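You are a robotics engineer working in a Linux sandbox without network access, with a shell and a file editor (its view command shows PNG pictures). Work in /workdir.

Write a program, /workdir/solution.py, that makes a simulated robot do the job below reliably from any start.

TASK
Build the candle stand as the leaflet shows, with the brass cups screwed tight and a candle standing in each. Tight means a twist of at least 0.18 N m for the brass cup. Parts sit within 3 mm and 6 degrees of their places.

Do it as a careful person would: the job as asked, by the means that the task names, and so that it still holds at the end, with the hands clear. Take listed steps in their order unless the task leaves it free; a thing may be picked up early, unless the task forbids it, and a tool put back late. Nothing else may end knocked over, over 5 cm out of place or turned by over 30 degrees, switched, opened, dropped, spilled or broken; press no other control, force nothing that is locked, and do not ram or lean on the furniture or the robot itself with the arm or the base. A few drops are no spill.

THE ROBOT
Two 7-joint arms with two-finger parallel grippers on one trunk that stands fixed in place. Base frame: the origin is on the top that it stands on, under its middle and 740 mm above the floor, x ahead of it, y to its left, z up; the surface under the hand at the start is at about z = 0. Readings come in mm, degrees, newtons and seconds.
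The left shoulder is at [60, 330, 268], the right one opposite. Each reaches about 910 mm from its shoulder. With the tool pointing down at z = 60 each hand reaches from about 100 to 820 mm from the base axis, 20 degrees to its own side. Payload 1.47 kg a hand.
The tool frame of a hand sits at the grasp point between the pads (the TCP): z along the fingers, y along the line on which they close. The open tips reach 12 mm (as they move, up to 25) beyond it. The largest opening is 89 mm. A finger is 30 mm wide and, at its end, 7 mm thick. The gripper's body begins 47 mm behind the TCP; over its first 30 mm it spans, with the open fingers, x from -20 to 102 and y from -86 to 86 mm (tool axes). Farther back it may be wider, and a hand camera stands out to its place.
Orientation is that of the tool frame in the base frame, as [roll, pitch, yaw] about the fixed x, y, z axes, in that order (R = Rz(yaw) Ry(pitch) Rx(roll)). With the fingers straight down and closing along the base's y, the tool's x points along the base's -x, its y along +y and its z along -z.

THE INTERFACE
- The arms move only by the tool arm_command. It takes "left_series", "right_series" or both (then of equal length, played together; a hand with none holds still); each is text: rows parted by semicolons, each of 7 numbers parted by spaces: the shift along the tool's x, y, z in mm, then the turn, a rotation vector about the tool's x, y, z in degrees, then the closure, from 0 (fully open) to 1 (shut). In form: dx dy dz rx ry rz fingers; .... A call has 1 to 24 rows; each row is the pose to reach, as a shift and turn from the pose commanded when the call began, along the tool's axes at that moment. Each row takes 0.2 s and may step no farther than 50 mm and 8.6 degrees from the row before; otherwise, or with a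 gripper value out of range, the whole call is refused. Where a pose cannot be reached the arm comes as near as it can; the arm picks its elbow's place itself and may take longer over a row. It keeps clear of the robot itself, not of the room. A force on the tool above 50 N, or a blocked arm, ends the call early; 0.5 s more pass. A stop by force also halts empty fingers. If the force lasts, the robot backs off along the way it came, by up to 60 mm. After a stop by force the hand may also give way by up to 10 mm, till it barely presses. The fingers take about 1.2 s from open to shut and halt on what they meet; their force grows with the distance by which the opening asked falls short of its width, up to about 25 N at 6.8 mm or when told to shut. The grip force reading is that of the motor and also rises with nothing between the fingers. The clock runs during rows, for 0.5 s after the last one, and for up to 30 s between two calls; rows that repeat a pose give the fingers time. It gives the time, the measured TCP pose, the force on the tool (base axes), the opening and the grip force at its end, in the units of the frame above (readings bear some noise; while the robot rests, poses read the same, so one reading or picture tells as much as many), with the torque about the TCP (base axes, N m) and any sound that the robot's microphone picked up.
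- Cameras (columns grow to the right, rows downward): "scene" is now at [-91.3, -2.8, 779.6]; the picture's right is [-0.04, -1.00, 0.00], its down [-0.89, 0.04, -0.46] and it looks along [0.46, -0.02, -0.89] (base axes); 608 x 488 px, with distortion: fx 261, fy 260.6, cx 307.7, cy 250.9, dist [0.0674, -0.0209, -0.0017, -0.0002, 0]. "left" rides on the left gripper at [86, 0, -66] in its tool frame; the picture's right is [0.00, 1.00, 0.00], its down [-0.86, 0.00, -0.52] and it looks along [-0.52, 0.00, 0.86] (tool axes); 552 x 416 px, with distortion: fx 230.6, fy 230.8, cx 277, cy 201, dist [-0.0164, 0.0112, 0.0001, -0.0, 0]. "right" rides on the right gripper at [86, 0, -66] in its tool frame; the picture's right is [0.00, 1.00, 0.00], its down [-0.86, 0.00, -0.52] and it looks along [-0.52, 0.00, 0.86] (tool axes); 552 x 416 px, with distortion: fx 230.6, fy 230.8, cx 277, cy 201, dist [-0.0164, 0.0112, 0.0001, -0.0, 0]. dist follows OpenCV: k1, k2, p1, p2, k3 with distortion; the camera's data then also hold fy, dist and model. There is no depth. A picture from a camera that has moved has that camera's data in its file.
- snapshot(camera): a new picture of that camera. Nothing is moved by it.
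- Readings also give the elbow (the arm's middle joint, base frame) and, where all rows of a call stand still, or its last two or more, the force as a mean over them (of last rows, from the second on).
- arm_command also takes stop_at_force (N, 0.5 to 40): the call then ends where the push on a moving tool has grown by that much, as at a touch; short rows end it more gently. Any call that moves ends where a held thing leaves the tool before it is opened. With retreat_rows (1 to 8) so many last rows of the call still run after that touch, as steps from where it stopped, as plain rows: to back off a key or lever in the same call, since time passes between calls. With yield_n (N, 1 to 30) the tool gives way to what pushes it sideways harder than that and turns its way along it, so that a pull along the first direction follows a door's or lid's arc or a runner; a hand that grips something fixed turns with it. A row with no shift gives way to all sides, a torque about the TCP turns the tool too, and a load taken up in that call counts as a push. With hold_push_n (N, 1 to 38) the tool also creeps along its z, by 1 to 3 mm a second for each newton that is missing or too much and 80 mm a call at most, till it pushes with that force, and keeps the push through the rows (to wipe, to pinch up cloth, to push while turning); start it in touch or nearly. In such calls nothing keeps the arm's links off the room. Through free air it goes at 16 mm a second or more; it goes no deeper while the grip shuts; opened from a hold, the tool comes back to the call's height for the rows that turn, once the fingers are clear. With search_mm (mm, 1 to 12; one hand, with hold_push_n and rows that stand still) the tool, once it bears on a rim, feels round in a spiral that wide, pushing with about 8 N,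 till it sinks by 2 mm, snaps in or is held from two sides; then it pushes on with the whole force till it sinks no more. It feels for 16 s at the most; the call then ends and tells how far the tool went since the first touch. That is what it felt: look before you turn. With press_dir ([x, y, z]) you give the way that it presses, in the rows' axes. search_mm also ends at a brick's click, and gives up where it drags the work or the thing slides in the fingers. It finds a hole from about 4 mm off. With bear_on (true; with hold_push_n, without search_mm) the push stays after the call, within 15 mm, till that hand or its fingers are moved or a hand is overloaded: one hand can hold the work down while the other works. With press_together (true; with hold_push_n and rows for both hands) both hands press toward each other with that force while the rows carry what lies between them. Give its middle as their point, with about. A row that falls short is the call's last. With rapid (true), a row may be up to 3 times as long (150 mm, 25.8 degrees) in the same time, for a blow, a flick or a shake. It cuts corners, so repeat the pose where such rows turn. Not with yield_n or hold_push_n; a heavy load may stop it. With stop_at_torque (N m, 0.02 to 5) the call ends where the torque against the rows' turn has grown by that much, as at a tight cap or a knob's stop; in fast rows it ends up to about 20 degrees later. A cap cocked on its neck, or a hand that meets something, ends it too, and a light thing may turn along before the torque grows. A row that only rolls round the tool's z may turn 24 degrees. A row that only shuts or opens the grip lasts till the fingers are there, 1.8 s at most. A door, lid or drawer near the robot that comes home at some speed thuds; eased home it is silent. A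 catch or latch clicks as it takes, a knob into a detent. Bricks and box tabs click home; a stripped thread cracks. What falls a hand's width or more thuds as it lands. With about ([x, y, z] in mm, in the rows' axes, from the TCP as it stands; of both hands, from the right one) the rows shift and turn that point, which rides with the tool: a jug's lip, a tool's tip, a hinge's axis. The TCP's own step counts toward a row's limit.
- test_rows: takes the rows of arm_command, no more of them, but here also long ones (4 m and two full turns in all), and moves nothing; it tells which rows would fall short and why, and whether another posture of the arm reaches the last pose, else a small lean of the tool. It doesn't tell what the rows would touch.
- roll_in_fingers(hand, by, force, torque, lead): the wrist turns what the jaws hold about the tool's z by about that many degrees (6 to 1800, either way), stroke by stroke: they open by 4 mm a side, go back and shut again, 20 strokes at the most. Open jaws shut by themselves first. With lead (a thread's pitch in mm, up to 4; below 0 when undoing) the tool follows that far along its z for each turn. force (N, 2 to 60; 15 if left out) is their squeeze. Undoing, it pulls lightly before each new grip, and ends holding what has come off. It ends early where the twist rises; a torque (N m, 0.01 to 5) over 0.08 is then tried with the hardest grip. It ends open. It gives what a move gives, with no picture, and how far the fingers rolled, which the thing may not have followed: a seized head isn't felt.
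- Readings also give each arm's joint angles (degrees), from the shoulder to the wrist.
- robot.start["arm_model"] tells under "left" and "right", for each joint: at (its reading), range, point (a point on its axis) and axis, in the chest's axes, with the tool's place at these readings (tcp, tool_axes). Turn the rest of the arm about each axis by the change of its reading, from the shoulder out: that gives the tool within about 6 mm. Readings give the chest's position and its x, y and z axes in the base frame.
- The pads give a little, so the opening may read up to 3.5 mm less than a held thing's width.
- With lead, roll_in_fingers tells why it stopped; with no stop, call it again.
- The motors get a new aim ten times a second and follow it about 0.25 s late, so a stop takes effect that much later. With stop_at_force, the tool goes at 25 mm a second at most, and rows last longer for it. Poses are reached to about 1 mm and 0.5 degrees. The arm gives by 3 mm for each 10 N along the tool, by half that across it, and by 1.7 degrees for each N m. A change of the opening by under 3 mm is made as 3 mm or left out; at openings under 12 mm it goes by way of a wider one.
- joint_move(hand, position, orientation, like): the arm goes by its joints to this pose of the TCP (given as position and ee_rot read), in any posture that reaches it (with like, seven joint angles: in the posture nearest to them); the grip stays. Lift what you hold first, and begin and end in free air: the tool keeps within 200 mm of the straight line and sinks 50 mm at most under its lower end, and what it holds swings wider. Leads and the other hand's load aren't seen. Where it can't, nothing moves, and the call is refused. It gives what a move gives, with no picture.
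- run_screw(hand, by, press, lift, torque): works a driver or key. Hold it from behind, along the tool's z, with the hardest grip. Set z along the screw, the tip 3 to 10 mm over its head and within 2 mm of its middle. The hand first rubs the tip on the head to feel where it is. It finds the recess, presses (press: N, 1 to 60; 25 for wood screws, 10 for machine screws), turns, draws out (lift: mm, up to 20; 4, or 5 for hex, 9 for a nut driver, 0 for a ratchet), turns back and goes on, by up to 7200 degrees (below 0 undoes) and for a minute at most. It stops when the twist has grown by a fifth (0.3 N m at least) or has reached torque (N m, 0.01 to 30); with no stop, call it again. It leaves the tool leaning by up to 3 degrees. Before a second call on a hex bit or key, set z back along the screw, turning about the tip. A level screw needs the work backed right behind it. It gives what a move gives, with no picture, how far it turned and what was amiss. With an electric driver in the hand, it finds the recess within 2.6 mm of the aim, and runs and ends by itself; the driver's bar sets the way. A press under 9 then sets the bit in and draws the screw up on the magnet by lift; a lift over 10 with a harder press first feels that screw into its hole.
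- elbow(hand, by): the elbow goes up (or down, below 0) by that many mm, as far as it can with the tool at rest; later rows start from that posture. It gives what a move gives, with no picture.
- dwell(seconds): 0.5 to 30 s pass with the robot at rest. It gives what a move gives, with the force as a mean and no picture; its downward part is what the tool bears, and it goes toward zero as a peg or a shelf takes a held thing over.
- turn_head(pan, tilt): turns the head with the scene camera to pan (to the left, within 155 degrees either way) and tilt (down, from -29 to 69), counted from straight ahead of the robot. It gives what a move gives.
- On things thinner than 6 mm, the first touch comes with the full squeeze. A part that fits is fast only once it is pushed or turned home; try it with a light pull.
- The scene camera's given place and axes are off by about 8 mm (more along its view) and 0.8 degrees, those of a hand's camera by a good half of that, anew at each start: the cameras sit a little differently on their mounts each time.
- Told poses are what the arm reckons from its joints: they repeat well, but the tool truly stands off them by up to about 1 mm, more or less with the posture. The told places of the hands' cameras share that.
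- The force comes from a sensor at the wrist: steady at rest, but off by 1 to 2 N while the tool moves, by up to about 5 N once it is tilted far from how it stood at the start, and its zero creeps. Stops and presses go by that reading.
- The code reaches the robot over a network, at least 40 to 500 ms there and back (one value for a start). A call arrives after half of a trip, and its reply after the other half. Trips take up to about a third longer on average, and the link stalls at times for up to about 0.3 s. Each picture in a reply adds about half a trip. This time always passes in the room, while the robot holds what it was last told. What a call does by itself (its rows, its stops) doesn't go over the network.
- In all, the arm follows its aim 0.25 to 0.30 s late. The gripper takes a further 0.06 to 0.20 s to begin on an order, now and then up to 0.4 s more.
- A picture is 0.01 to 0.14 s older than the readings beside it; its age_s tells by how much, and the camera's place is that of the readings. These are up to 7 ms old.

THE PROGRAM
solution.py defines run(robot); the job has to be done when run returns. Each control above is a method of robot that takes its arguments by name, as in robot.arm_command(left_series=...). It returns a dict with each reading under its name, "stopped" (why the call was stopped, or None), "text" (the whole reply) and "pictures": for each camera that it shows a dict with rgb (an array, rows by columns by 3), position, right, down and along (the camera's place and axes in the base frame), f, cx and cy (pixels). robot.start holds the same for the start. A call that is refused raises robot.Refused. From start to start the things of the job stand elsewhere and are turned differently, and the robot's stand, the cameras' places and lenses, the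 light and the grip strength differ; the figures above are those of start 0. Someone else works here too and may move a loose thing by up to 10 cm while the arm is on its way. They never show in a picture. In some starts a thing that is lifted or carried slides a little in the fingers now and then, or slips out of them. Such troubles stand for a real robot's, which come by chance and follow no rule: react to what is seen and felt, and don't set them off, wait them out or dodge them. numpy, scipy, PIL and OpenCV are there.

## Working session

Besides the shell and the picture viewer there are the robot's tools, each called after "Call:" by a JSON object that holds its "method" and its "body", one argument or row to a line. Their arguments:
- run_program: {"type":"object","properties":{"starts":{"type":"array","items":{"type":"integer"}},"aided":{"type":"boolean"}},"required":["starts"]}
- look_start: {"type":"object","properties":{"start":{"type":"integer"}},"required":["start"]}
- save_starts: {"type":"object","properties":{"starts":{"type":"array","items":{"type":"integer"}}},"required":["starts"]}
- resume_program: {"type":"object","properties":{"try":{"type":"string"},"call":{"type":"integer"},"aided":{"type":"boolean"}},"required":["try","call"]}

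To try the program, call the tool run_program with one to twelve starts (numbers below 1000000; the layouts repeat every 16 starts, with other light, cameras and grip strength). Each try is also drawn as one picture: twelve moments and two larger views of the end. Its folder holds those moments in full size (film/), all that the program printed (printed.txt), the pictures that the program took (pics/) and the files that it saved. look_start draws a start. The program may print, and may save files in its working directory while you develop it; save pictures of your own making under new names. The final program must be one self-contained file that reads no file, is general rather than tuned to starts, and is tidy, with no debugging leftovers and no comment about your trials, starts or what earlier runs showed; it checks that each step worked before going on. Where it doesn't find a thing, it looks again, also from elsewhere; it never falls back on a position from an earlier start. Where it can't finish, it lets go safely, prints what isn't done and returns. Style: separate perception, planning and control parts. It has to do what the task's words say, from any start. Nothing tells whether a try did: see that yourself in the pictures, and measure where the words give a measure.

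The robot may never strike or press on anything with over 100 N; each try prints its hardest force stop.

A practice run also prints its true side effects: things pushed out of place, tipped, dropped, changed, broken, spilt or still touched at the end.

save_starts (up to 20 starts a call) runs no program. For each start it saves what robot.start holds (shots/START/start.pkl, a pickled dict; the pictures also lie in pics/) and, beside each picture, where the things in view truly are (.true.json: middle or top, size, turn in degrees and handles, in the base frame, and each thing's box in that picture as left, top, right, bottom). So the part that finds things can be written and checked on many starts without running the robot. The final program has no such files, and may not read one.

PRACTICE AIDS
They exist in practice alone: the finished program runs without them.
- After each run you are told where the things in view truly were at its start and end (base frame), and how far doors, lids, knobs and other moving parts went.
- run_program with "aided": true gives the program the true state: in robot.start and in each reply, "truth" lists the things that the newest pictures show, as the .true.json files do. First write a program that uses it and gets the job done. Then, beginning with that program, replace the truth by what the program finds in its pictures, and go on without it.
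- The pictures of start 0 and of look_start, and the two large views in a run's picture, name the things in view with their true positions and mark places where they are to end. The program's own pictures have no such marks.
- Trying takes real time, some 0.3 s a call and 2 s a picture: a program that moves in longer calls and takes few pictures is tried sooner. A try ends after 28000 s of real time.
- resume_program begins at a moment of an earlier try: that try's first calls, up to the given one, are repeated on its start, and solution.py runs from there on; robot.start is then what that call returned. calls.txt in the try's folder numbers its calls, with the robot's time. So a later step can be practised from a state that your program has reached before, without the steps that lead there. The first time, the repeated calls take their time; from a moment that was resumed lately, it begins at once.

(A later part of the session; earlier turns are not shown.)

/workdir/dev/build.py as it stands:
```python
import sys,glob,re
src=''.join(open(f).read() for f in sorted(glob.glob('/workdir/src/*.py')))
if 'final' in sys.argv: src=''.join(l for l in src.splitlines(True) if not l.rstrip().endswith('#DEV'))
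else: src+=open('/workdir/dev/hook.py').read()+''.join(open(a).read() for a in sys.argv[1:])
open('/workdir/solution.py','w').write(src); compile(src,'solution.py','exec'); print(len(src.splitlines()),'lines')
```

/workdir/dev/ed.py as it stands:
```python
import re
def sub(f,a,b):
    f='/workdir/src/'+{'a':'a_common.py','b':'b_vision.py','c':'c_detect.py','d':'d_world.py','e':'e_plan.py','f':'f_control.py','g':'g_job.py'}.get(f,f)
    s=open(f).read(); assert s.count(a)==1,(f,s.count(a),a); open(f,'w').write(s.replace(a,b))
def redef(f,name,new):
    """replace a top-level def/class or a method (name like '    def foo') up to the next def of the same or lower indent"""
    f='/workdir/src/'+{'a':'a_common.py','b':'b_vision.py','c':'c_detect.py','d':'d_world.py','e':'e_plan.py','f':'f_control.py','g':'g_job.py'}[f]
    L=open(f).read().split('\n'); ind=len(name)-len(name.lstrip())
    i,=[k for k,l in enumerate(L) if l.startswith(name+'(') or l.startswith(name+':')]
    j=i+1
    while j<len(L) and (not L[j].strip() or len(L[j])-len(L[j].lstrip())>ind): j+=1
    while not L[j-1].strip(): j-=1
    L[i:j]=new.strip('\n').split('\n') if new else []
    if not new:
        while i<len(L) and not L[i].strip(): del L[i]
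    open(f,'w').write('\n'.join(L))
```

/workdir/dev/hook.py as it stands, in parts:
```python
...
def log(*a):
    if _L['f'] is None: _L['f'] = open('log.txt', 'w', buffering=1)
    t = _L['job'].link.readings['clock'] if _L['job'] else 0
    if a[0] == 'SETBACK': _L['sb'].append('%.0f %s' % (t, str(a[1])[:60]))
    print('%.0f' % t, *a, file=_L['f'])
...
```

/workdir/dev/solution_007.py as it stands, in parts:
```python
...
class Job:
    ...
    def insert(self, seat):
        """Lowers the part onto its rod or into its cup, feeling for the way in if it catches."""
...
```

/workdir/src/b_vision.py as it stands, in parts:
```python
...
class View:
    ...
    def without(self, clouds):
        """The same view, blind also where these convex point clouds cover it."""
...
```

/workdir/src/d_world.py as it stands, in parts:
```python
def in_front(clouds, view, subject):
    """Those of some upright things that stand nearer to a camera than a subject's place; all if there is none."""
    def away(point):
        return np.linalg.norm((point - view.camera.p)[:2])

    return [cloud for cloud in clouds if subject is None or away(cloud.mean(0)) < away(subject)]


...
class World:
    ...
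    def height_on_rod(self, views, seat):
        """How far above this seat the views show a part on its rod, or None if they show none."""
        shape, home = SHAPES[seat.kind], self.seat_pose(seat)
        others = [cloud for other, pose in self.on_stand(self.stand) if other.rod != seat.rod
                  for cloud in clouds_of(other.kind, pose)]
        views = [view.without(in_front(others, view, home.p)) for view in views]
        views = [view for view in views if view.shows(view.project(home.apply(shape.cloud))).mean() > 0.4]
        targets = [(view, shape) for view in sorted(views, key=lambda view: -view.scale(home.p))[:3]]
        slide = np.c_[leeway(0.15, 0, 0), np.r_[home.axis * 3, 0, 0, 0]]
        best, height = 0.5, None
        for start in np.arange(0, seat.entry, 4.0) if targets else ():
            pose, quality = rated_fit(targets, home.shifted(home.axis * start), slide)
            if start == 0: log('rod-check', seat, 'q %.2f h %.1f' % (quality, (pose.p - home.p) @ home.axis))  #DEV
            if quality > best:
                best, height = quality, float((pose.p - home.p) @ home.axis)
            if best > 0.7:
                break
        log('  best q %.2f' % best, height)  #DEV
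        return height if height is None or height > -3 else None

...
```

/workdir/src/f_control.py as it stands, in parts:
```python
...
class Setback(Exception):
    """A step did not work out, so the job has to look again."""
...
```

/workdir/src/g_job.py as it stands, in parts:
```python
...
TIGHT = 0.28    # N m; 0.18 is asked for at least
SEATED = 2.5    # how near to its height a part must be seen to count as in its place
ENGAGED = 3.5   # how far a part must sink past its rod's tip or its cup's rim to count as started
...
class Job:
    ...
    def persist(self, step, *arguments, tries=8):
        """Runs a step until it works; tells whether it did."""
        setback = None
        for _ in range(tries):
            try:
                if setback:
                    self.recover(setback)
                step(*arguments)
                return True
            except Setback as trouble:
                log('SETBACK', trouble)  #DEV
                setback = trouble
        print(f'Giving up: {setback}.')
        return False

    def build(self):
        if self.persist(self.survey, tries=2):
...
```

```bash
cd /workdir; python3 - <<'E'
import sys; sys.path.insert(0,'dev')
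from ed import *
sub('g','SEATED = 2.5 ','SEATED = 4.0 ')
sub('d','height > -3 else','height > -6 else')
E
grep -n "shade" src/*.py; cat src/e_plan.py
```

```text
src/b_vision.py:31:        self.shade = 0.12   # a step in shade counts for less than one in colour, since shadows make such steps too
src/b_vision.py:116:    strength = np.linalg.norm(change * (view.shade, 1, 1), axis=2)
src/c_detect.py:302:    view.shade = 0.35   # no shadow falls along the outline of a part in the air


# ======================================================================================
# Planning
# ======================================================================================

DOWN = np.diag([-1.0, 1.0, -1.0])   # the tool's axes with the fingers straight down
FULL_OPENING = 88.7
APPROACH = 55.0     # length of the last, straight stretch toward a part
LOOK_GAP = 25.0     # how far over its rod a part is held for the last look
STROKE_STEP = 23.0  # roll of one row when screwing


def other_side(side):
    return 'left' if side == 'right' else 'right'


def hand_pose(side, position, heading, lean=0.0):
    """A pose given for the right hand, mirrored for the left; its camera looks toward the heading."""
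    mirror = 1 if side == 'right' else -1
    return Pose(np.array(position) * (1, mirror, 1), turn(Z * heading * mirror) @ turn(Y * -lean) @ DOWN)


LOOKOUTS = [((470, -70, 320), 180), ((330, -110, 290), 200, -12), ((470, -330, 320), 180),
            ((400, -230, 300), 110), ((400, -230, 260), 50), ((400, -230, 260), -90)]
OTHER_LOOKOUTS = [((430, -200, 230), 150, -25), ((430, -200, 200), 180, 20), ((420, -30, 260), 90),
                  ((420, -380, 260), 215), ((330, -60, 260), 0), ((440, -350, 260), -20)]
RESTS = [((450, -400, 450), 180), ((340, -400, 300), 180), ((330, -420, 600), 180)]


def line_of_balls(a, b, radius):
    count = int(np.linalg.norm(np.subtract(b, a)) / radius) + 2
    return np.c_[np.linspace(a, b, count), np.full(count, radius)]


def part_balls(kind, pose):
    """Spheres (x, y, z, radius) that cover a part."""
    if kind == 'candle':
        return np.array([[*pose.apply(Z * z), r] for z, r in [*((z, 12) for z in range(-46, 39, 12)), (48, 9.5), (60, 5)]])
    return np.array([[*pose.p, np.linalg.norm(SHAPES[kind].cloud, axis=1).max()]])


def rod_balls(stand, rod):
    foot = X * ROD_SPOTS[rod]
    return line_of_balls(stand.apply(foot), stand.apply(foot + Z * (ROD_LENGTHS[rod] - 4)), 6.0)


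BODY_BALLS = np.vstack([[(0, 0, 5, 60)], line_of_balls((0, 0, 40), (-10, 0, 110), 34),
                        line_of_balls((-120, 0, 95), (50, 0, 95), 34), line_of_balls((-10, 0, 110), (-110, 0, 780), 38)] +
                       [line_of_balls(foot, foot + Z * 290, 64) for foot in ARM_FEET.values()])


def box(xs, ys, zs, frame=Pose()):
    """A box that spans these ranges in a frame: its pose and its half sizes."""
    spans = np.array([xs, ys, zs], float)
    return frame @ Pose(spans.mean(1)), np.abs(spans[:, 1] - spans[:, 0]) / 2


def box_distance(local, half):
    beyond = np.abs(local) - half
    return np.linalg.norm(np.maximum(beyond, 0), axis=-1) + np.minimum(beyond.max(-1), 0)


def hand_boxes(opening):
    """The middles and half sizes of boxes that cover a hand, in tool axes."""
    tip, pad, knuckle = finger_tip(opening), opening / 2, 54 + 0.36 * opening
    boxes = [box((-24, 24), (-52, 52), (-80, -45)), box((-38, 38), (-45, 45), (-180, -80)),
             box((-57, -30), (-18, 18), (-117, -80)), box((72, 108), (-22, 22), (-96, -63)),
             box((36, 85), (-22, 22), (-125, -85))]
    for s in (-1, 1):
        boxes += [box((-15, 15), (s * pad, s * (pad + 7)), (tip - 10, tip)),
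                  box((-15, 15), (s * pad, s * (pad + 13)), (tip - 38, tip - 10)),
                  box((-12, 12), (s * (pad - 3), s * (pad + 30)), (tip - 55, tip - 38)),
                  box((-12, 12), (s * 20, s * knuckle), (-85, tip - 55))]
    return np.array([pose.p for pose, _ in boxes]), np.array([half for _, half in boxes])


def tip_points(opening):
    """Points along the edges of the finger tips, in tool axes."""
    pad = opening / 2
    return block(np.linspace(-15, 15, 5), (-pad - 7, -pad, pad, pad + 7), (finger_tip(opening),))


def ground_gap(board, points):
    """How far points lie over the board or the table, allowing for doubt about the board's edge."""
    return points[..., 2] - BOARD_TOP * (board.inside(points) > -3)


@dataclass
class Obstacles:
    balls: np.ndarray
    boxes: list
    board: Board
    top: float      # height of the tallest thing on the table

    def box_gap(self, points):
        return np.min([box_distance(pose.local(points), half) for pose, half in self.boxes], axis=0)

    def hand_gap(self, p, R, opening):
        """For each pose of a hand, its distance from the obstacles; below 0 also where it meets the ground."""
        middles, halves = hand_boxes(opening)
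        corners = (middles[:, None] + halves[:, None] * block((-1, 1), (-1, 1), (-1, 1))).reshape(-1, 3)
        points = p[:, None] + np.vstack([corners, tip_points(opening)]) @ R.transpose(0, 2, 1)
        gap = self.box_gap(points).min(1)
        local = (self.balls[:, :3] - p[:, None]) @ R
        pose, ball = np.nonzero(np.linalg.norm(local + Z * 75, axis=2) < 160 + self.balls[:, 3])
        np.minimum.at(gap, pose, box_distance(local[pose, ball, None] - middles, halves).min(1) - self.balls[ball, 3])
        return np.where(ground_gap(self.board, points).min(1) < 1.0, -1.0, gap)

    def ball_gap(self, balls):
        """For each set of spheres (n x m x 4), its distance from the obstacles."""
        centres, radii = balls[..., :3], balls[..., 3]
        apart = cdist(centres.reshape(-1, 3), self.balls[:, :3]) - self.balls[:, 3]
        return (np.minimum(apart.min(1).reshape(radii.shape), self.box_gap(centres)) - radii).min(1)


def obstacles_of(world, idle_arm, but_part=None, but_rod=None, but_stand=False):
    """All that a working arm must keep clear of; before the first survey, a cautious guess."""
    room = world.room or Room(730.0, -540.0, 650.0, (730.0, 0.0, 0.0))
    everywhere = (-2000, 2000)
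    boxes = [box((room.far - 20, 2000), everywhere, everywhere), box((-2000, -340), everywhere, everywhere),
             box(everywhere, (-2000, room.right + 20), everywhere), box(everywhere, (room.left + 300, 2000), everywhere)]
    foot, *span = room.leaflet
    if span[1] > span[0]:
        boxes.append(box((-12, 120), (span[0] - 15, span[1] + 15), (-60, 320), Pose([foot, 0, 0], turn(Y * 22))))
    things = [part_balls(s.kind, s.pose) for s in world.loose if s is not but_part]
    if world.stand and not but_stand:
        boxes.append(box((-152, 152), (-44, 44), (-BASE_HEIGHT, 1), world.stand))
        things += [rod_balls(world.stand, rod) for rod in range(3) if rod != but_rod]
        things += [part_balls(seat.kind, pose) for seat, pose in world.on_stand(world.stand) if seat.rod != but_rod]
    if world.rack:
        boxes.append(box((-89, 89), (-23, 23), (-RACK_TOP, 1), world.rack))
    tops = [pose.p[2] + SHAPES[seat.kind].height / 2 + 10 for seat, pose in world.on_stand(world.stand or Pose())]
    return Obstacles(np.vstack(things + [BODY_BALLS, idle_arm + (0, 0, 0, 15)]), boxes,
                     world.board or Board(Pose(), np.full(2, 2000.0)), max(tops + [160.0]))


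class Arm:
    """The kinematics of one arm; its methods take many postures at once."""

    def __init__(self, side, start):
        model = start['arm_model'][side]
        chest = Pose(start['chest position'], nearest_rotation(np.transpose(start['chest axes'])))
        self.side = side
        self.reference, self.limits = np.array(model['at']), np.array(model['range'])
        self.points = chest.apply(model['point'])
        self.axes = np.array([unit(chest.R @ axis) for axis in model['axis']])
        self.tool = chest @ Pose(model['tcp'], nearest_rotation(np.transpose(model['tool_axes'])))

    def frames(self, q):
        """The tool's places and axes, and a point on each joint's axis with that axis."""
        R, shift, points, axes = np.tile(np.eye(3), (len(q), 1, 1)), np.zeros((len(q), 3)), [], []
        for point, axis, angle in zip(self.points, self.axes, np.radians(q - self.reference).T[..., None, None]):
            points.append(R @ point + shift)
            axes.append(R @ axis)
            skew = np.cross(np.eye(3), axis)
            R = R @ (np.eye(3) + np.sin(angle) * skew + (1 - np.cos(angle)) * (skew @ skew))
            shift = points[-1] - R @ point
        return R @ self.tool.p + shift, R @ self.tool.R, np.stack(points, 1), np.stack(axes, 1)

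    def follow(self, q, p, R, rounds=5, elbow_up=False):
        """The postures that the least joint motion from q leads to at these poses, and which of them are valid."""
        for _ in range(rounds):
            at, facing, points, axes = self.frames(q)
            miss = np.c_[(p - at) / 300, Rotation.from_matrix(R @ facing.transpose(0, 2, 1)).as_rotvec(),
                         -np.radians(q[:, 2]) * elbow_up]
            swivel = np.tile(np.eye(7)[:, 2:3] * elbow_up, (len(q), 1, 1))
            gains = np.concatenate([np.cross(axes, at[:, None] - points) / 300, axes, swivel], 2)
            step = np.linalg.solve(gains @ gains.transpose(0, 2, 1) + 2e-4 * np.eye(7), gains @ miss[..., None])[..., 0]
            q = q + np.degrees(step * np.minimum(1, 0.6 / np.abs(step).max(1, keepdims=True).clip(1e-9)))
        if elbow_up:
            q[:, 6] = (q[:, 6] + 180) % 360 - 180
        spare = np.array([8, 6, 8, 5, 8, 8, 12])
        within = ((q > self.limits[:, 0] + spare) & (q < self.limits[:, 1] - spare)).all(1)
        return q, within & (np.abs(miss).max(1) < 4e-3) & (q[:, 3] > 36)

    def reach(self, p, R):
        """The postures with the elbow up that reach these poses, and which of them are valid."""
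        wrist = p - 200 * R[:, :, 2] - self.points[0]
        q = np.tile([0.0, 0, 0, 115, 0, 70, 0], (len(p), 1))
        q[:, 0] = np.degrees(np.arctan2(wrist[:, 1], wrist[:, 0])) * self.axes[0, 2]
        _, facing, _, axes = self.frames(q)
        q[:, 6] = (Rotation.from_matrix(R @ facing.transpose(0, 2, 1)).as_rotvec(degrees=True) * axes[:, 6]).sum(1)
        return self.follow(q, p, R, rounds=14, elbow_up=True)

    def posture(self, pose):
        q, valid = self.reach(pose.p[None], pose.R[None])
        return q[0] if valid[0] else None

    def pose(self, q):
        p, R, _, _ = self.frames(q[None])
        return Pose(p[0], R[0])

    def balls(self, q, whole=False):
        """Spheres that cover the moving links, or the hand as well."""
        p, R, points, axes = self.frames(q)
        shoulder, upper, elbow, wrist, flange = (points[:, k] for k in (1, 2, 3, 4, 6))
        corner = wrist - axes[:, 4] * ((wrist - elbow) * axes[:, 4]).sum(1, keepdims=True)
        spheres = [(shoulder + (upper - shoulder) * 0.75, 65), (upper, 65), (elbow, 72), (corner, 58), (wrist, 60)]
        spheres += [(corner + (wrist - corner) * k, 52) for k in (0.2, 0.4, 0.6, 0.8)]
        spheres += [(flange - R[:, :, 2] * k, 48) for k in (30, 70, 110)]
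        if whole:
            spheres += [(p + R @ np.array(at, float), r) for at, r in (((0, 0, -15), 60), ((0, 0, -85), 80), ((85, 0, -85), 40))]
        return np.stack([np.c_[centre, np.full(len(q), radius)] for centre, radius in spheres], 1)

    def gap(self, q, obstacles, opening, load=None):
        """For each posture, the distance from the obstacles of the arm, its hand and a load (spheres in tool axes)."""
        p, R, _, _ = self.frames(q)
        gap = np.minimum(obstacles.hand_gap(p, R, opening), obstacles.ball_gap(self.balls(q)))
        if load is None:
            return gap
        carried = np.dstack([p[:, None] + load[:, :3] @ R.transpose(0, 2, 1), np.tile(load[:, 3], (len(q), 1))])
        return np.minimum(gap, obstacles.ball_gap(carried))


def waypoints(arm, first, last, top):
    """Postures with the fingers down, round about the way between two places."""
    home = np.array([380, 0.4 * arm.points[0, 1], max(first[2], last[2], top + 110)])
    places = [place + shift for place in (first, last, (first + last) / 2, (first + home) / 2, (last + home) / 2, home)
              for shift in (0 * Z, 80 * Z, 160 * Z, 70 * X, -70 * X, 70 * Y, -70 * Y)]
    turns = [turn(Z * heading) @ DOWN for heading in range(0, 360, 40)]
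    q, valid = arm.reach(np.repeat(places, len(turns), 0), np.tile(turns, (len(places), 1, 1)))
    return q[valid]


def route(arm, start, goal, obstacles, opening, load=None, barred=()):
    """Postures, ending with the goal, between which the arm can swing freely; or None."""
    def free(a, b):
        if any(np.abs(a - x).max() < 5 and np.abs(b - y).max() < 5 for x, y in barred):
            return False
        q = np.linspace(a, b, int(np.abs(b - a).max() / 3) + 3)
        path, gap = arm.frames(q)[0], arm.gap(q, obstacles, opening, load)
        wide = np.linalg.norm(np.cross(path - path[0], unit(path[-1] - path[0])), axis=1).max() > 160
        sinks = path[:, 2].min() < min(path[0, 2], path[-1, 2]) - 35
        return not wide and not sinks and gap.min() > min(12, gap[0] - 2, gap[-1] - 2)

    if free(start, goal):
        return [goal]
    vias = waypoints(arm, arm.pose(start).p, arm.pose(goal).p, obstacles.top)
    postures = np.vstack([start, goal, vias[arm.gap(vias, obstacles, opening, load) > 12]])
    costs = 120 + cdist(postures, postures, 'minkowski', p=2, w=(4, 4, 2, 2, 1, 1, 0.3)) ** 1.15
    tried = np.zeros(costs.shape, bool)
    for _ in range(600):
        lengths, following = dijkstra(costs, indices=1, return_predecessors=True)
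        if np.isinf(lengths[0]):
            break
        way = [0]
        while way[-1] != 1:
            way.append(following[way[-1]])
        for i, j in itertools.pairwise(way):
            if not tried[i, j] and not free(postures[i], postures[j]):
                costs[i, j] = costs[j, i] = np.inf
                break
            tried[i, j] = True
        else:
            return list(postures[way[1:]])
    return None


@dataclass
class Dive:
    """A way down to a goal: from a hover at cruising height by way of a pose near the goal."""
    cost: float
    hover: Pose
    near: Pose
    goal: Pose
    posture: np.ndarray     # at the hover


def plan_dives(arm, goals, backs, obstacles, opening, hang, now, margin=2.0):
    """Rates the dives to some goals, which are approached from goal + back; None where there is no way.

    hang is how far the hand and its load reach below the TCP; now is the arm's present posture.
    """
    p, R = np.array([goal.p for goal in goals]), np.array([goal.R for goal in goals])
    near = p + backs
    hover = np.c_[near[:, :2], np.maximum(near[:, 2] + 20, obstacles.top + 25 + hang)]
    q, valid = arm.reach(hover, R)
    postures, gap = q, arm.gap(q, obstacles, opening)
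    cost = np.abs(q[:, 6]) / 150 + np.abs(q - now).max(1) / 200 + np.abs(q[:, 4]) / 90
    for place in [hover + (near - hover) * k for k in (0.34, 0.67, 1)] + [near + (p - near) * k for k in (0.4, 0.7, 1)]:
        q, reached = arm.follow(q, place, R)
        valid &= reached
        gap = np.minimum(gap, arm.gap(q, obstacles, opening))
    cost += 4 * np.clip(1 - gap / 16, 0, 1) ** 2 + np.clip(q[:, 3] - 155, 0, 30) / 8 + np.clip(110 - q[:, 3], 0, 90) / 40
    cost += np.clip(15 - np.abs(q[:, 5]), 0, 15) / 10
    return [Dive(cost[k], Pose(hover[k], R[k]), Pose(near[k], R[k]), goals[k], postures[k])
            if valid[k] and gap[k] > margin else None for k in range(len(goals))]


@dataclass
class Hold:
    """Where a part can be held: the height along its axis that the pads close on, and its width there."""
    line: float
    width: float
    band: tuple = (-np.inf, np.inf)     # heights that the pads must keep between


HOLDS = {'knob': [Hold(-8.5, 36)], 'ball': [Hold(0, 40)], 'disc': [Hold(0, 48)], 'candle': [Hold(25, 22, (-10, np.inf))],
         'cup': [Hold(12, 29, (-2.5, np.inf)), Hold(-13, 17.4, (-np.inf, -8.5))]}
MOST_TOOL_LEAN = 55.0


@dataclass
class Grasp:
    cost: float
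    tool: Pose
    grip: Pose      # the part in tool axes
    width: float

    @property
    def opening(self):
        return self.width + 18


def pad_grips(hold, pitch):
    """The poses of a tool, in a part's frame, that hold it at this pitch, with their costs; best first."""
    R, tip, grips = turn(Y * pitch) @ DOWN, finger_tip(hold.width), []
    for aside, inset in itertools.product((0, -4, 4, -8, 8, -10, 10), (14, 11, 8.5, 7, 6, 5, 4)):
        tool = Pose(Z * hold.line - R @ (aside, 0, tip - inset), R)
        heights = tool.apply(block((-15, 15), (0,), (tip,)))[:, 2]
        if hold.band[0] < heights.min() and heights.max() < hold.band[1]:
            firmness = min(inset, 15 - abs(aside))
            grips.append((0.5 * max(0, 6 - firmness) + 0.08 * (14 - inset) + 0.2 * abs(aside), tool))
    return sorted(grips, key=lambda grip: grip[0])


def grasps(part, board):
    """The ways to take a loose part that keep the fingers off the ground, best first."""
    found = []
    for end in (1, -1) if SHAPES[part.kind].two_way else (1,):
        axis = end * part.pose.axis
        tilt = angle_between(axis, Z)
        frame = turn(Z * np.degrees(np.arctan2(axis[1], axis[0]))) @ turn(Y * tilt)
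        pitches = [p for p in (*np.arange(-180, 180, 7.5), tilt, -tilt) if abs(p) <= 90 or not SHAPES[part.kind].two_way]
        for hold, pitch in itertools.product(HOLDS[part.kind], set(pitches)):
            grips = pad_grips(hold, pitch) if abs(abs(pitch) - tilt) <= MOST_TOOL_LEAN else []
            tips = np.vstack([tip_points(hold.width), tip_points(hold.width + 18)])
            tips = np.array([tool.apply(tips) for _, tool in grips])
            for spin in range(0, 360, 15) if grips else ():
                body = Pose(part.pose.p, frame @ turn(Z * spin))
                R = body.R @ grips[0][1].R
                lean = angle_between(R[:, 2], -Z)
                fits = np.flatnonzero(ground_gap(board, body.apply(tips)).min(1) > 2.2) if lean <= MOST_TOOL_LEAN else []
                shallow = [k for k in fits if grips[k][0] > grips[fits[0]][0] + 0.55 and grips[k][1].p[0] == grips[fits[0]][1].p[0]]
                for cost, tool in (grips[k] for k in [*fits[:1], *shallow[:1]]):
                    cost += 0.05 * lean + 0.08 * abs(pitch) + 1.5 * (abs(pitch) > 1) + 3 * abs(R[2, 1])
                    found.append(Grasp(cost, body @ tool, tool.inverse(), hold.width))
    return sorted(found, key=lambda grasp: grasp.cost)


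def way_in(tool):
    """The offset from which a tool approaches a part: from above, but never across the fingers."""
    across = tool.R[:, 1]
    return APPROACH * unit(Z - across * across[2])


def way_to(kind, tool):
    return way_in(tool) * (1.3 if kind == 'candle' else 1.0)


def off_ground(board, tool, width):
    """A tool pose, raised as far as its fingers need to keep off the ground when they close on this width."""
    tips = tool.apply(np.vstack([tip_points(width), tip_points(width + 18)]))
    return tool.shifted(Z * max(0.0, 2 - ground_gap(board, tips).min()))


def gripped(tool, part, planned):
    """How a part lies in tool axes once the fingers have closed on it, centred it and squared it."""
    axis = part.pose.axis @ tool.R
    axis = unit(axis * (1, 0, 1)) * np.sign(axis @ planned.axis)
    return Pose(tool.local(part.pose.p) * (1, 0, 1), swing(planned.axis, axis) @ planned.R)


def pitch_of(grip):
    return angle_between(grip.axis, -Z)


def can_seat(kind, grip):
    """Whether a part can go to its seat with this grip; a cup must lie on the tool's axis to be screwed."""
    if kind == 'cup':
        return pitch_of(grip) < 4 and abs(grip.p[0]) < 2.5
    return pitch_of(grip) <= MOST_TOOL_LEAN


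def hang_of(kind):
    return 100.0 if kind == 'candle' else 45.0


def release_height(seat, grip, width):
    """How far above its seat a bead must be let go, so that the hand keeps off the rod and the stack.

    A candle is lowered till it stands.
    """
    if seat.kind not in BEADS:
        return -3.0 * (seat.kind == 'candle')
    half, (middles, halves) = SHAPES[seat.kind].height / 2, hand_boxes(width)
    lowest = max(0.5, 2 - half - grip.local(tip_points(width))[:, 2].min())
    rod = np.arange(0, seat.entry, 1.0)
    touches = box_distance(grip.apply(np.outer(rod - half, Z))[:, None] - middles, halves).min(1) < 8
    return max(lowest, seat.entry - rod[touches.argmax()]) if touches.any() else lowest


def plan_seating(arm, world, seat, grip, width, obstacles, now):
    """The dives that bring a part, held with this grip, to its seat; best first."""
    if not can_seat(seat.kind, grip):
        return []
    home, lift = world.seat_pose(seat), release_height(seat, grip, width)
    goals = [home @ Pose(Z * lift, turn(Z * spin)) @ grip.inverse() for spin in range(0, 360, 15)]
    dives = plan_dives(arm, goals, home.axis * (seat.entry - lift + LOOK_GAP), obstacles, width + 14, hang_of(seat.kind), now)
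    dives = [dive for dive in dives if dive]
    for dive in dives:
        dive.cost += abs(dive.posture[6]) / 25 * (seat.kind == 'cup')
    return sorted(dives, key=lambda dive: dive.cost)


def free_spots(world, obstacles, kind):
    """Places in the middle of the board where a part can be put down, roomiest first."""
    spots = world.board.pose.apply(block(np.arange(-280, 281, 20), np.arange(-120, 121, 20), (25,)))
    room = obstacles.ball_gap(np.c_[spots, np.zeros(len(spots))][:, None])
    merit = np.minimum(room, 75) - np.abs(spots[:, 1]) / 25 - np.abs(spots[:, 0] - 370) / 25
    return [spots[k] for k in np.argsort(-merit)[:12:4] if room[k] > SHAPES[kind].radius + 12]


def plan_set_down(arm, world, kind, grip, width, obstacles, now):
    """The dives that put a held part down on the board, upright if the grip allows, else lying; best first."""
    upright = pitch_of(grip) <= MOST_TOOL_LEAN + 3
    leans = [np.eye(3)] if upright else [turn(Y * 90), turn(Y * -90)]
    goals = []
    for spot, lean, spin in itertools.product(free_spots(world, obstacles, kind), leans, range(0, 360, 30)):
        body = world.board.resting(SHAPES[kind], spot, turn(Z * spin) @ lean @ swing(unit(grip.R[1] * (1, 1, 0)), Y))
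        tool = body @ grip.inverse()
        if angle_between(tool.axis, -Z) <= MOST_TOOL_LEAN + 10:
            goals.append(off_ground(world.board, tool, width))
    dives = plan_dives(arm, goals, Z * APPROACH, obstacles, width + 14, hang_of(kind), now) if goals else []
    return sorted((dive for dive in dives if dive), key=lambda dive: dive.cost)


@dataclass
class Fetch:
    """How to take a part; unless direct, it has to be put down and taken anew before it can be seated."""
    cost: float
    side: str
    rest: int       # where the other arm waits
    part: Sighting
    grasp: Grasp
    dive: Dive
    direct: bool


def plan_fetch(arm, world, part, seat, idle_arm, rest, now, barred):
    """The best way for one arm to take a part for a seat, or None. Barred are tool poses that did not work."""
    picking = obstacles_of(world, idle_arm, but_part=part)
    seating = obstacles_of(world, idle_arm, but_part=part, but_rod=seat.rod)
    options = [g for g in grasps(part, world.board) if not any(
        np.linalg.norm(g.tool.p - pose.p) < 25 and np.linalg.norm(turn_vector(g.tool.R @ pose.R.T)) < 20 for pose in barred)]
    onward, best = {}, None

    def onward_cost(grasp):
        key = tuple(np.round([*grasp.grip.p, *grasp.grip.axis], 1))
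        if key not in onward:
            dives = plan_seating(arm, world, seat, grasp.grip, grasp.width, seating, now)
            if dives:
                onward[key] = dives[0].cost, True
            else:
                dives = plan_set_down(arm, world, part.kind, grasp.grip, grasp.width, picking, now)
                onward[key] = dives[0].cost + 10 if dives else np.inf, False
        return onward[key]

    for _, group in itertools.groupby(enumerate(options), lambda option: option[0] // 48):
        group = [grasp for _, grasp in group]
        if best and group[0].cost + 1.5 > best.cost:
            break
        backs = np.array([way_to(part.kind, g.tool) for g in group])
        opening = max(g.opening for g in group)
        for grasp, dive in zip(group, plan_dives(arm, [g.tool for g in group], backs, picking, opening, hang_of(part.kind), now)):
            if dive and (best is None or grasp.cost + dive.cost < best.cost):
                cost, direct = onward_cost(grasp)
                cost += grasp.cost + dive.cost
                if cost < (best.cost if best else np.inf):
                    best = Fetch(cost, arm.side, rest, part, grasp, dive, direct)
    return best


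def plan_stroke(arm, q, obstacles, opening):
    """How far the hand may roll back and forth from this posture to screw."""
    start, counts = arm.pose(q), []
    for way in (-1, 1):
        posture, count = q[None], 0
        while count < 12:
            R = start.R @ turn(Z * way * STROKE_STEP * (count + 1))
            posture, valid = arm.follow(posture, start.p[None], R[None])
            if not valid[0] or abs(posture[0, 6]) > 150 or arm.gap(posture, obstacles, opening)[0] < 5:
                break
            count += 1
        counts.append(count)
    back = min(counts[0], max(6, 12 - counts[1]))
    return STROKE_STEP * back, STROKE_STEP * min(counts[1], 12 - back)


def rod_feet(stand):
    return stand.apply(np.outer(ROD_SPOTS, X))


def stands_firmly(world):
    """Whether the stand is level and will not tip when its rods are pressed on."""
    if world.stand.tilt > 0.1:
        return False
    if world.stand.p[2] < BASE_HEIGHT + BOARD_TOP / 2:
        return True
    overhang = -world.board.inside(rod_feet(world.stand)).min()
    return 7 * (overhang + 3) < world.board.inside(world.stand.p)


def level_places(world):
    """Poses near by in which the stand lies flat on the board, clear of the loose parts; best first."""
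    balls = np.vstack([part_balls(s.kind, s.pose) for s in world.loose] + [BODY_BALLS])
    flat = swing(world.stand.axis, Z) @ world.stand.R
    half = np.array([BASE_LENGTH / 2, BASE_WIDTH / 2, 500])

    def room(pose):
        return (box_distance(pose.local(balls[:, :3]), half) - balls[:, 3]).min()

    def moved(shift, spin):
        return Pose([*world.stand.p[:2] + shift, BOARD_TOP + BASE_HEIGHT], turn(Z * spin) @ flat)

    found = []
    for *shift, spin in itertools.product(range(-120, 121, 6), range(-72, 73, 12), range(-48, 49, 6)):
        place = moved(shift, spin)
        inside = world.board.inside(rod_feet(place)).min()
        if inside > 10 and room(place) > 6:
            cost = np.hypot(*shift) / 12 + abs(spin) / 10 + max(0, 45 - inside) / 12 + max(0, 35 - room(place)) / 6
            found.append((cost, shift, spin))
    passable = (moved(shift, spin) for _, shift, spin in sorted(found) if
                min(room(moved(np.multiply(shift, k), spin * k)) for k in (0.25, 0.5, 0.75)) > min(5, room(world.stand) - 1))
    return list(itertools.islice(passable, 5))


STAND_GRIP = Pose(Z * (ROD_LENGTHS[1] - 24), DOWN)    # the tool, in the stand's frame, when it holds the middle rod


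def plan_stand_move(arm, world, place, obstacles, now):
    """A dive to the middle rod from which the stand can be carried to a place, or None."""
    grips = [Pose(R=turn(Z * spin)) @ STAND_GRIP for spin in range(0, 360, 15)]
    back = world.stand.axis * APPROACH
    taking = plan_dives(arm, [world.stand @ grip for grip in grips], back, obstacles, 30, 30, now)
    leaving = plan_dives(arm, [place @ grip for grip in grips], Z * APPROACH, obstacles, 30, 30, now)
    pairs = [(a, b) for a, b in zip(taking, leaving) if a and b and abs(a.posture[6] - b.posture[6]) < 120]
    return min(pairs, key=lambda pair: pair[0].cost + pair[1].cost, default=None)


def aligned(tool, grip, place, axis):
    """The pose nearest to this one in which a tool holds its part at a place, along an axis."""
    part = tool @ grip
    return Pose(place, swing(part.axis, axis) @ part.R) @ grip.inverse()
```

```bash
cd /workdir; sed -n 1,135p src/b_vision.py; sed -n 290,330p src/c_detect.py
```

```text
# ======================================================================================
# Perception
# ======================================================================================

def sample(image, pixels):
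    """Bilinear samples of an image at an (n, m, 2) array of pixels."""
    return cv2.remap(image, pixels.astype(np.float32), None, cv2.INTER_LINEAR, borderMode=cv2.BORDER_REPLICATE)


class View:
    """A picture without distortion, and the camera that took it."""

    def __init__(self, picture, mount):
        self.focal = np.array([picture['f'], picture.get('fy', picture['f'])], float)
        self.centre = np.array([picture['cx'], picture['cy']], float)
        lens = np.array([[self.focal[0], 0, self.centre[0]], [0, self.focal[1], self.centre[1]], [0, 0, 1]])
        self.rgb = cv2.undistort(np.ascontiguousarray(picture['rgb'], np.uint8), lens,
                                 np.array(picture.get('dist', np.zeros(5)), float))
        self.size = np.array(self.rgb.shape[1::-1])
        axes = np.stack([picture['right'], picture['down'], picture['along']], 1)
        self.told = Pose(picture['position'], nearest_rotation(axes))
        self.remount(mount)
        self.smooth = cv2.GaussianBlur(self.rgb.astype(np.float32), (0, 0), 0.7) + 8
        self.level = cv2.GaussianBlur(self.smooth, (0, 0), 3.0)
        r, g, b = cv2.split(np.log(self.smooth))
        self.colour = cv2.merge([(r + g + b) / 3, r - g, (r + g) / 2 - b])  # lightness, redness, yellowness
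        self.blind = np.zeros(self.rgb.shape[:2], np.uint8)
        self.paint = {}
        self.shade = 0.12   # a step in shade counts for less than one in colour, since shadows make such steps too

    def remount(self, mount):
        self.camera = self.told @ Pose().nudged(mount)

    def project(self, points, camera=None):
        local = (camera or self.camera).local(points)
        return local[..., :2] / np.maximum(local[..., 2:], 5) * self.focal + self.centre

    def ray(self, pixel):
        return unit(self.camera.R @ np.r_[(pixel - self.centre) / self.focal, 1])

    def at_height(self, pixel, z):
        ray = self.ray(pixel)
        return self.camera.p + ray * (z - self.camera.p[2]) / min(ray[2], -1e-3)

    def scale(self, point):
        """Pixels to the mm at a point."""
        return self.focal[0] / max(self.camera.local(point)[2], 5)

    def without(self, clouds):
        """The same view, blind also where these convex point clouds cover it."""
        mask = np.zeros_like(self.blind)
        for cloud in clouds:
            if self.camera.local(cloud)[:, 2].mean() > 5:
                hull = cv2.convexHull(np.clip(self.project(cloud), -4000, 4000).round().astype(np.int32))
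                cv2.fillConvexPoly(mask, hull, 1)
        rest = copy.copy(self)
        rest.blind = self.blind | cv2.dilate(mask, np.ones((3, 3), np.uint8))
        return rest

    def shows(self, pixels):
        """Which of these pixels lie in the picture and are not covered."""
        inside = ((pixels > 2) & (pixels < self.size - 3)).all(-1)
        u, v = np.moveaxis(np.clip(pixels, 0, self.size - 1).round().astype(int), -1, 0)
        return inside & (self.blind[v, u] == 0)


def hull_samples(view, cloud, spacing):
    """Evenly spaced points on the outline of a convex cloud, their outward picture normals, and the outline."""
    pixels = view.project(cloud).astype(np.float32)
    corner = cv2.convexHull(pixels, returnPoints=False)[:, 0]
    following = np.roll(corner, -1)
    sides = pixels[following] - pixels[corner]
    lengths = np.linalg.norm(sides, axis=1) + 1e-9
    ends = np.cumsum(lengths)
    along = np.linspace(0, ends[-1], int(np.clip(ends[-1] / spacing, 12, 160)), endpoint=False)
    k = np.searchsorted(ends, along, side='right')
    rest = ((ends[k] - along) / lengths[k])[:, None]
    normals = np.c_[sides[k, 1], -sides[k, 0]] / lengths[k, None]
    return rest * cloud[corner[k]] + (1 - rest) * cloud[following[k]], normals, pixels[corner]


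def contour(view, shape, pose):
    """The visible edges of a shape: points, picture normals, and which of them are dark on the inside."""
    outlines = [hull_samples(view, pose.apply(piece), 2.0) for piece in shape.pieces]
    found = []
    for own, (points, normals, _) in enumerate(outlines):
        keep = np.ones(len(points), bool)
        for other, (_, _, hull) in enumerate(outlines):
            if other != own:
                keep &= [cv2.pointPolygonTest(hull, tuple(p), True) < -0.7 for p in view.project(points)]
        found.append((points[keep], normals[keep], np.full(keep.sum(), shape.paint == 'dark')))
    if shape.bore:
        for end in (1, -1) if shape.two_way else (1,):
            ring = pose.apply(lathe((shape.bore[0], end * shape.bore[1])))
            if angle_between(end * pose.axis, view.camera.p - ring.mean(0)) < 66:
                points, normals, _ = hull_samples(view, ring, 1.5)
                found.append((points, normals, np.ones(len(points), bool)))
    points, normals, dark = (np.concatenate(column) for column in zip(*found))
    seen = view.shows(view.project(points))
    return points[seen], normals[seen], dark[seen]


EDGE_STEP = 0.5
GLARE = 0.3     # pixels by which light bleeds into a dark thing
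EDGE_MIX = np.array([[1, 1, 1], [1, -1, 0], [0.25, 0.25, -0.5]], np.float32).T


def edge_profiles(view, paint, points, normals, dark, reach):
    """Edge strength along each normal, from -reach to reach pixels; higher where the paint ends outward."""
    steps = np.arange(-reach, reach + 0.01, EDGE_STEP)
    line = view.project(points)[:, None] + normals[:, None] * steps[:, None]
    out = normals[:, None]
    change = (sample(view.smooth, line + out) - sample(view.smooth, line - out)) / sample(view.level, line) @ EDGE_MIX
    strength = np.linalg.norm(change * (view.shade, 1, 1), axis=2)
    liking = np.ones_like(strength)
    if paint in view.paint:
        ending = sample(view.paint[paint], line - 2 * out) - sample(view.paint[paint], line + 2 * out)
        liking = np.clip(0.4 + ending, 0.15, 1.0)
    strength[dark], liking[dark] = np.maximum(change[dark, :, 0], 0) * 0.18, 1.0
    return steps, strength, liking


def best_shift(view, shape, pose, reach):
    """The shift in the picture, up to reach pixels, that lays most of a contour on edges, and that share."""
    points, normals, dark = contour(view, shape, pose)
    if len(points) < 8:
        return np.zeros(2), 0.0
    steps, strength, liking = edge_profiles(view, shape.paint, points, normals, dark, 1.5 * reach + 1)
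    grid = np.arange(-reach, reach + 0.01, max(0.7, reach / 12))
    shifts = np.stack(np.meshgrid(grid, grid), -1).reshape(-1, 2)
    index = np.clip(np.round((shifts @ normals.T - steps[0]) / EDGE_STEP).astype(int), 0, len(steps) - 1)
    votes = (np.tanh(strength / 0.12) * liking)[np.arange(len(points)), index].mean(1)
    return shifts[votes.argmax()], float(votes.max())
    for patch in (GRID[labels == k].astype(np.float32) for k in range(1, count)):
        if len(patch) > 60:
            frame, _ = rectangle(patch, 0.0)
            starts = [board.resting(shape, frame.p, swing(Z, end * frame.R[:, 0])) for end in (1, -1)]
            fits = [appraise(views, 'candle', start, leeway(10, 2, 5, 10)) for start in starts]
            found.append(max(fits, key=lambda s: s.quality))
    return [s for s in found if s.quality > 0.45]


def find_held(view, tool, kind, expected):
    """How a part lies in the fingers, given how it should lie (both in tool axes); and how well that fits."""
    view = copy.copy(view)
    view.shade = 0.35   # no shadow falls along the outline of a part in the air
    shape, (x, y, z), still = SHAPES[kind], tool.R.T, np.zeros(3)
    targets, start = [(view, shape)], tool @ expected

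    def freedom(across, along, lean):
        return np.array([[*x * across, *still], [*z * along, *still], [*y * 0.3, *still],
                         [*still, *y * lean], [*still, *x * 0.5]]).T

    pose, quality = rated_fit(targets, start, freedom(2, 0.15, 3))
    moved = np.linalg.norm(pose.p - start.p) > 2.2
    if quality < 0.8 or moved:
        guesses = []
        for lean in (0, -12, 12, -25, 25, -45, 45):
            guess = Pose(start.p, turn(y * lean) @ start.R)
            shift, votes = best_shift(view, shape, guess, 14 * view.scale(guess.p))
            ray = view.ray(view.project(guess.p) + shift)
            for keep in (x, z):
                depth = (guess.p - view.camera.p) @ keep / (ray @ keep)
                guesses.append((votes, Pose(view.camera.p + ray * depth, guess.R)))
        guesses = [guess for _, guess in sorted(guesses, key=lambda g: -g[0])[:4]] + [pose]
        slid = max((rated_fit(targets, guess, freedom(5, 5, 10), start) for guess in guesses), key=lambda f: f[1])
        if slid[1] > quality + (0.0 if moved else 0.08):
            pose, quality = slid
    return tool.inverse() @ pose, quality


def rod_shape(rod, foot):
    length = ROD_LENGTHS[rod]
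    return Shape('steel', [lathe((3.9, foot), (3.9, length - 2), (2.3, length)) + X * ROD_SPOTS[rod]])
```

```bash
cd /workdir; python3 - <<'E'
import sys; sys.path.insert(0,'dev')
from ed import *
sub('b','''        return rest

    def shows(''','''        return rest

    def unshaded(self):
        """The same view, for a thing off the ground, along whose outline no shadow falls."""
        view = copy.copy(self)
        view.shade = 0.33
        return view

    def shows(''')
sub('c','''    view = copy.copy(view)
    view.shade = 0.35   # no shadow falls along the outline of a part in the air
''','''    view = view.unshaded()
''')
sub('d','''        views = [view.without(in_front(others, view, home.p)) for view in views]''','''        views = [view.unshaded().without(in_front(others, view, home.p)) for view in views]''')
sub('g','''            except Setback as trouble:
                log('SETBACK', trouble)  #DEV
                setback = trouble
''','''            except Setback as trouble:
                log('SETBACK', trouble)  #DEV
                setback = trouble
            except self.link.robot.Refused as refusal:
                log('SETBACK', 'refused', refusal)  #DEV
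                setback = Setback(f'a move was refused ({refusal})')
''')
E
python3 dev/build.py
```

```text
2267 lines
```

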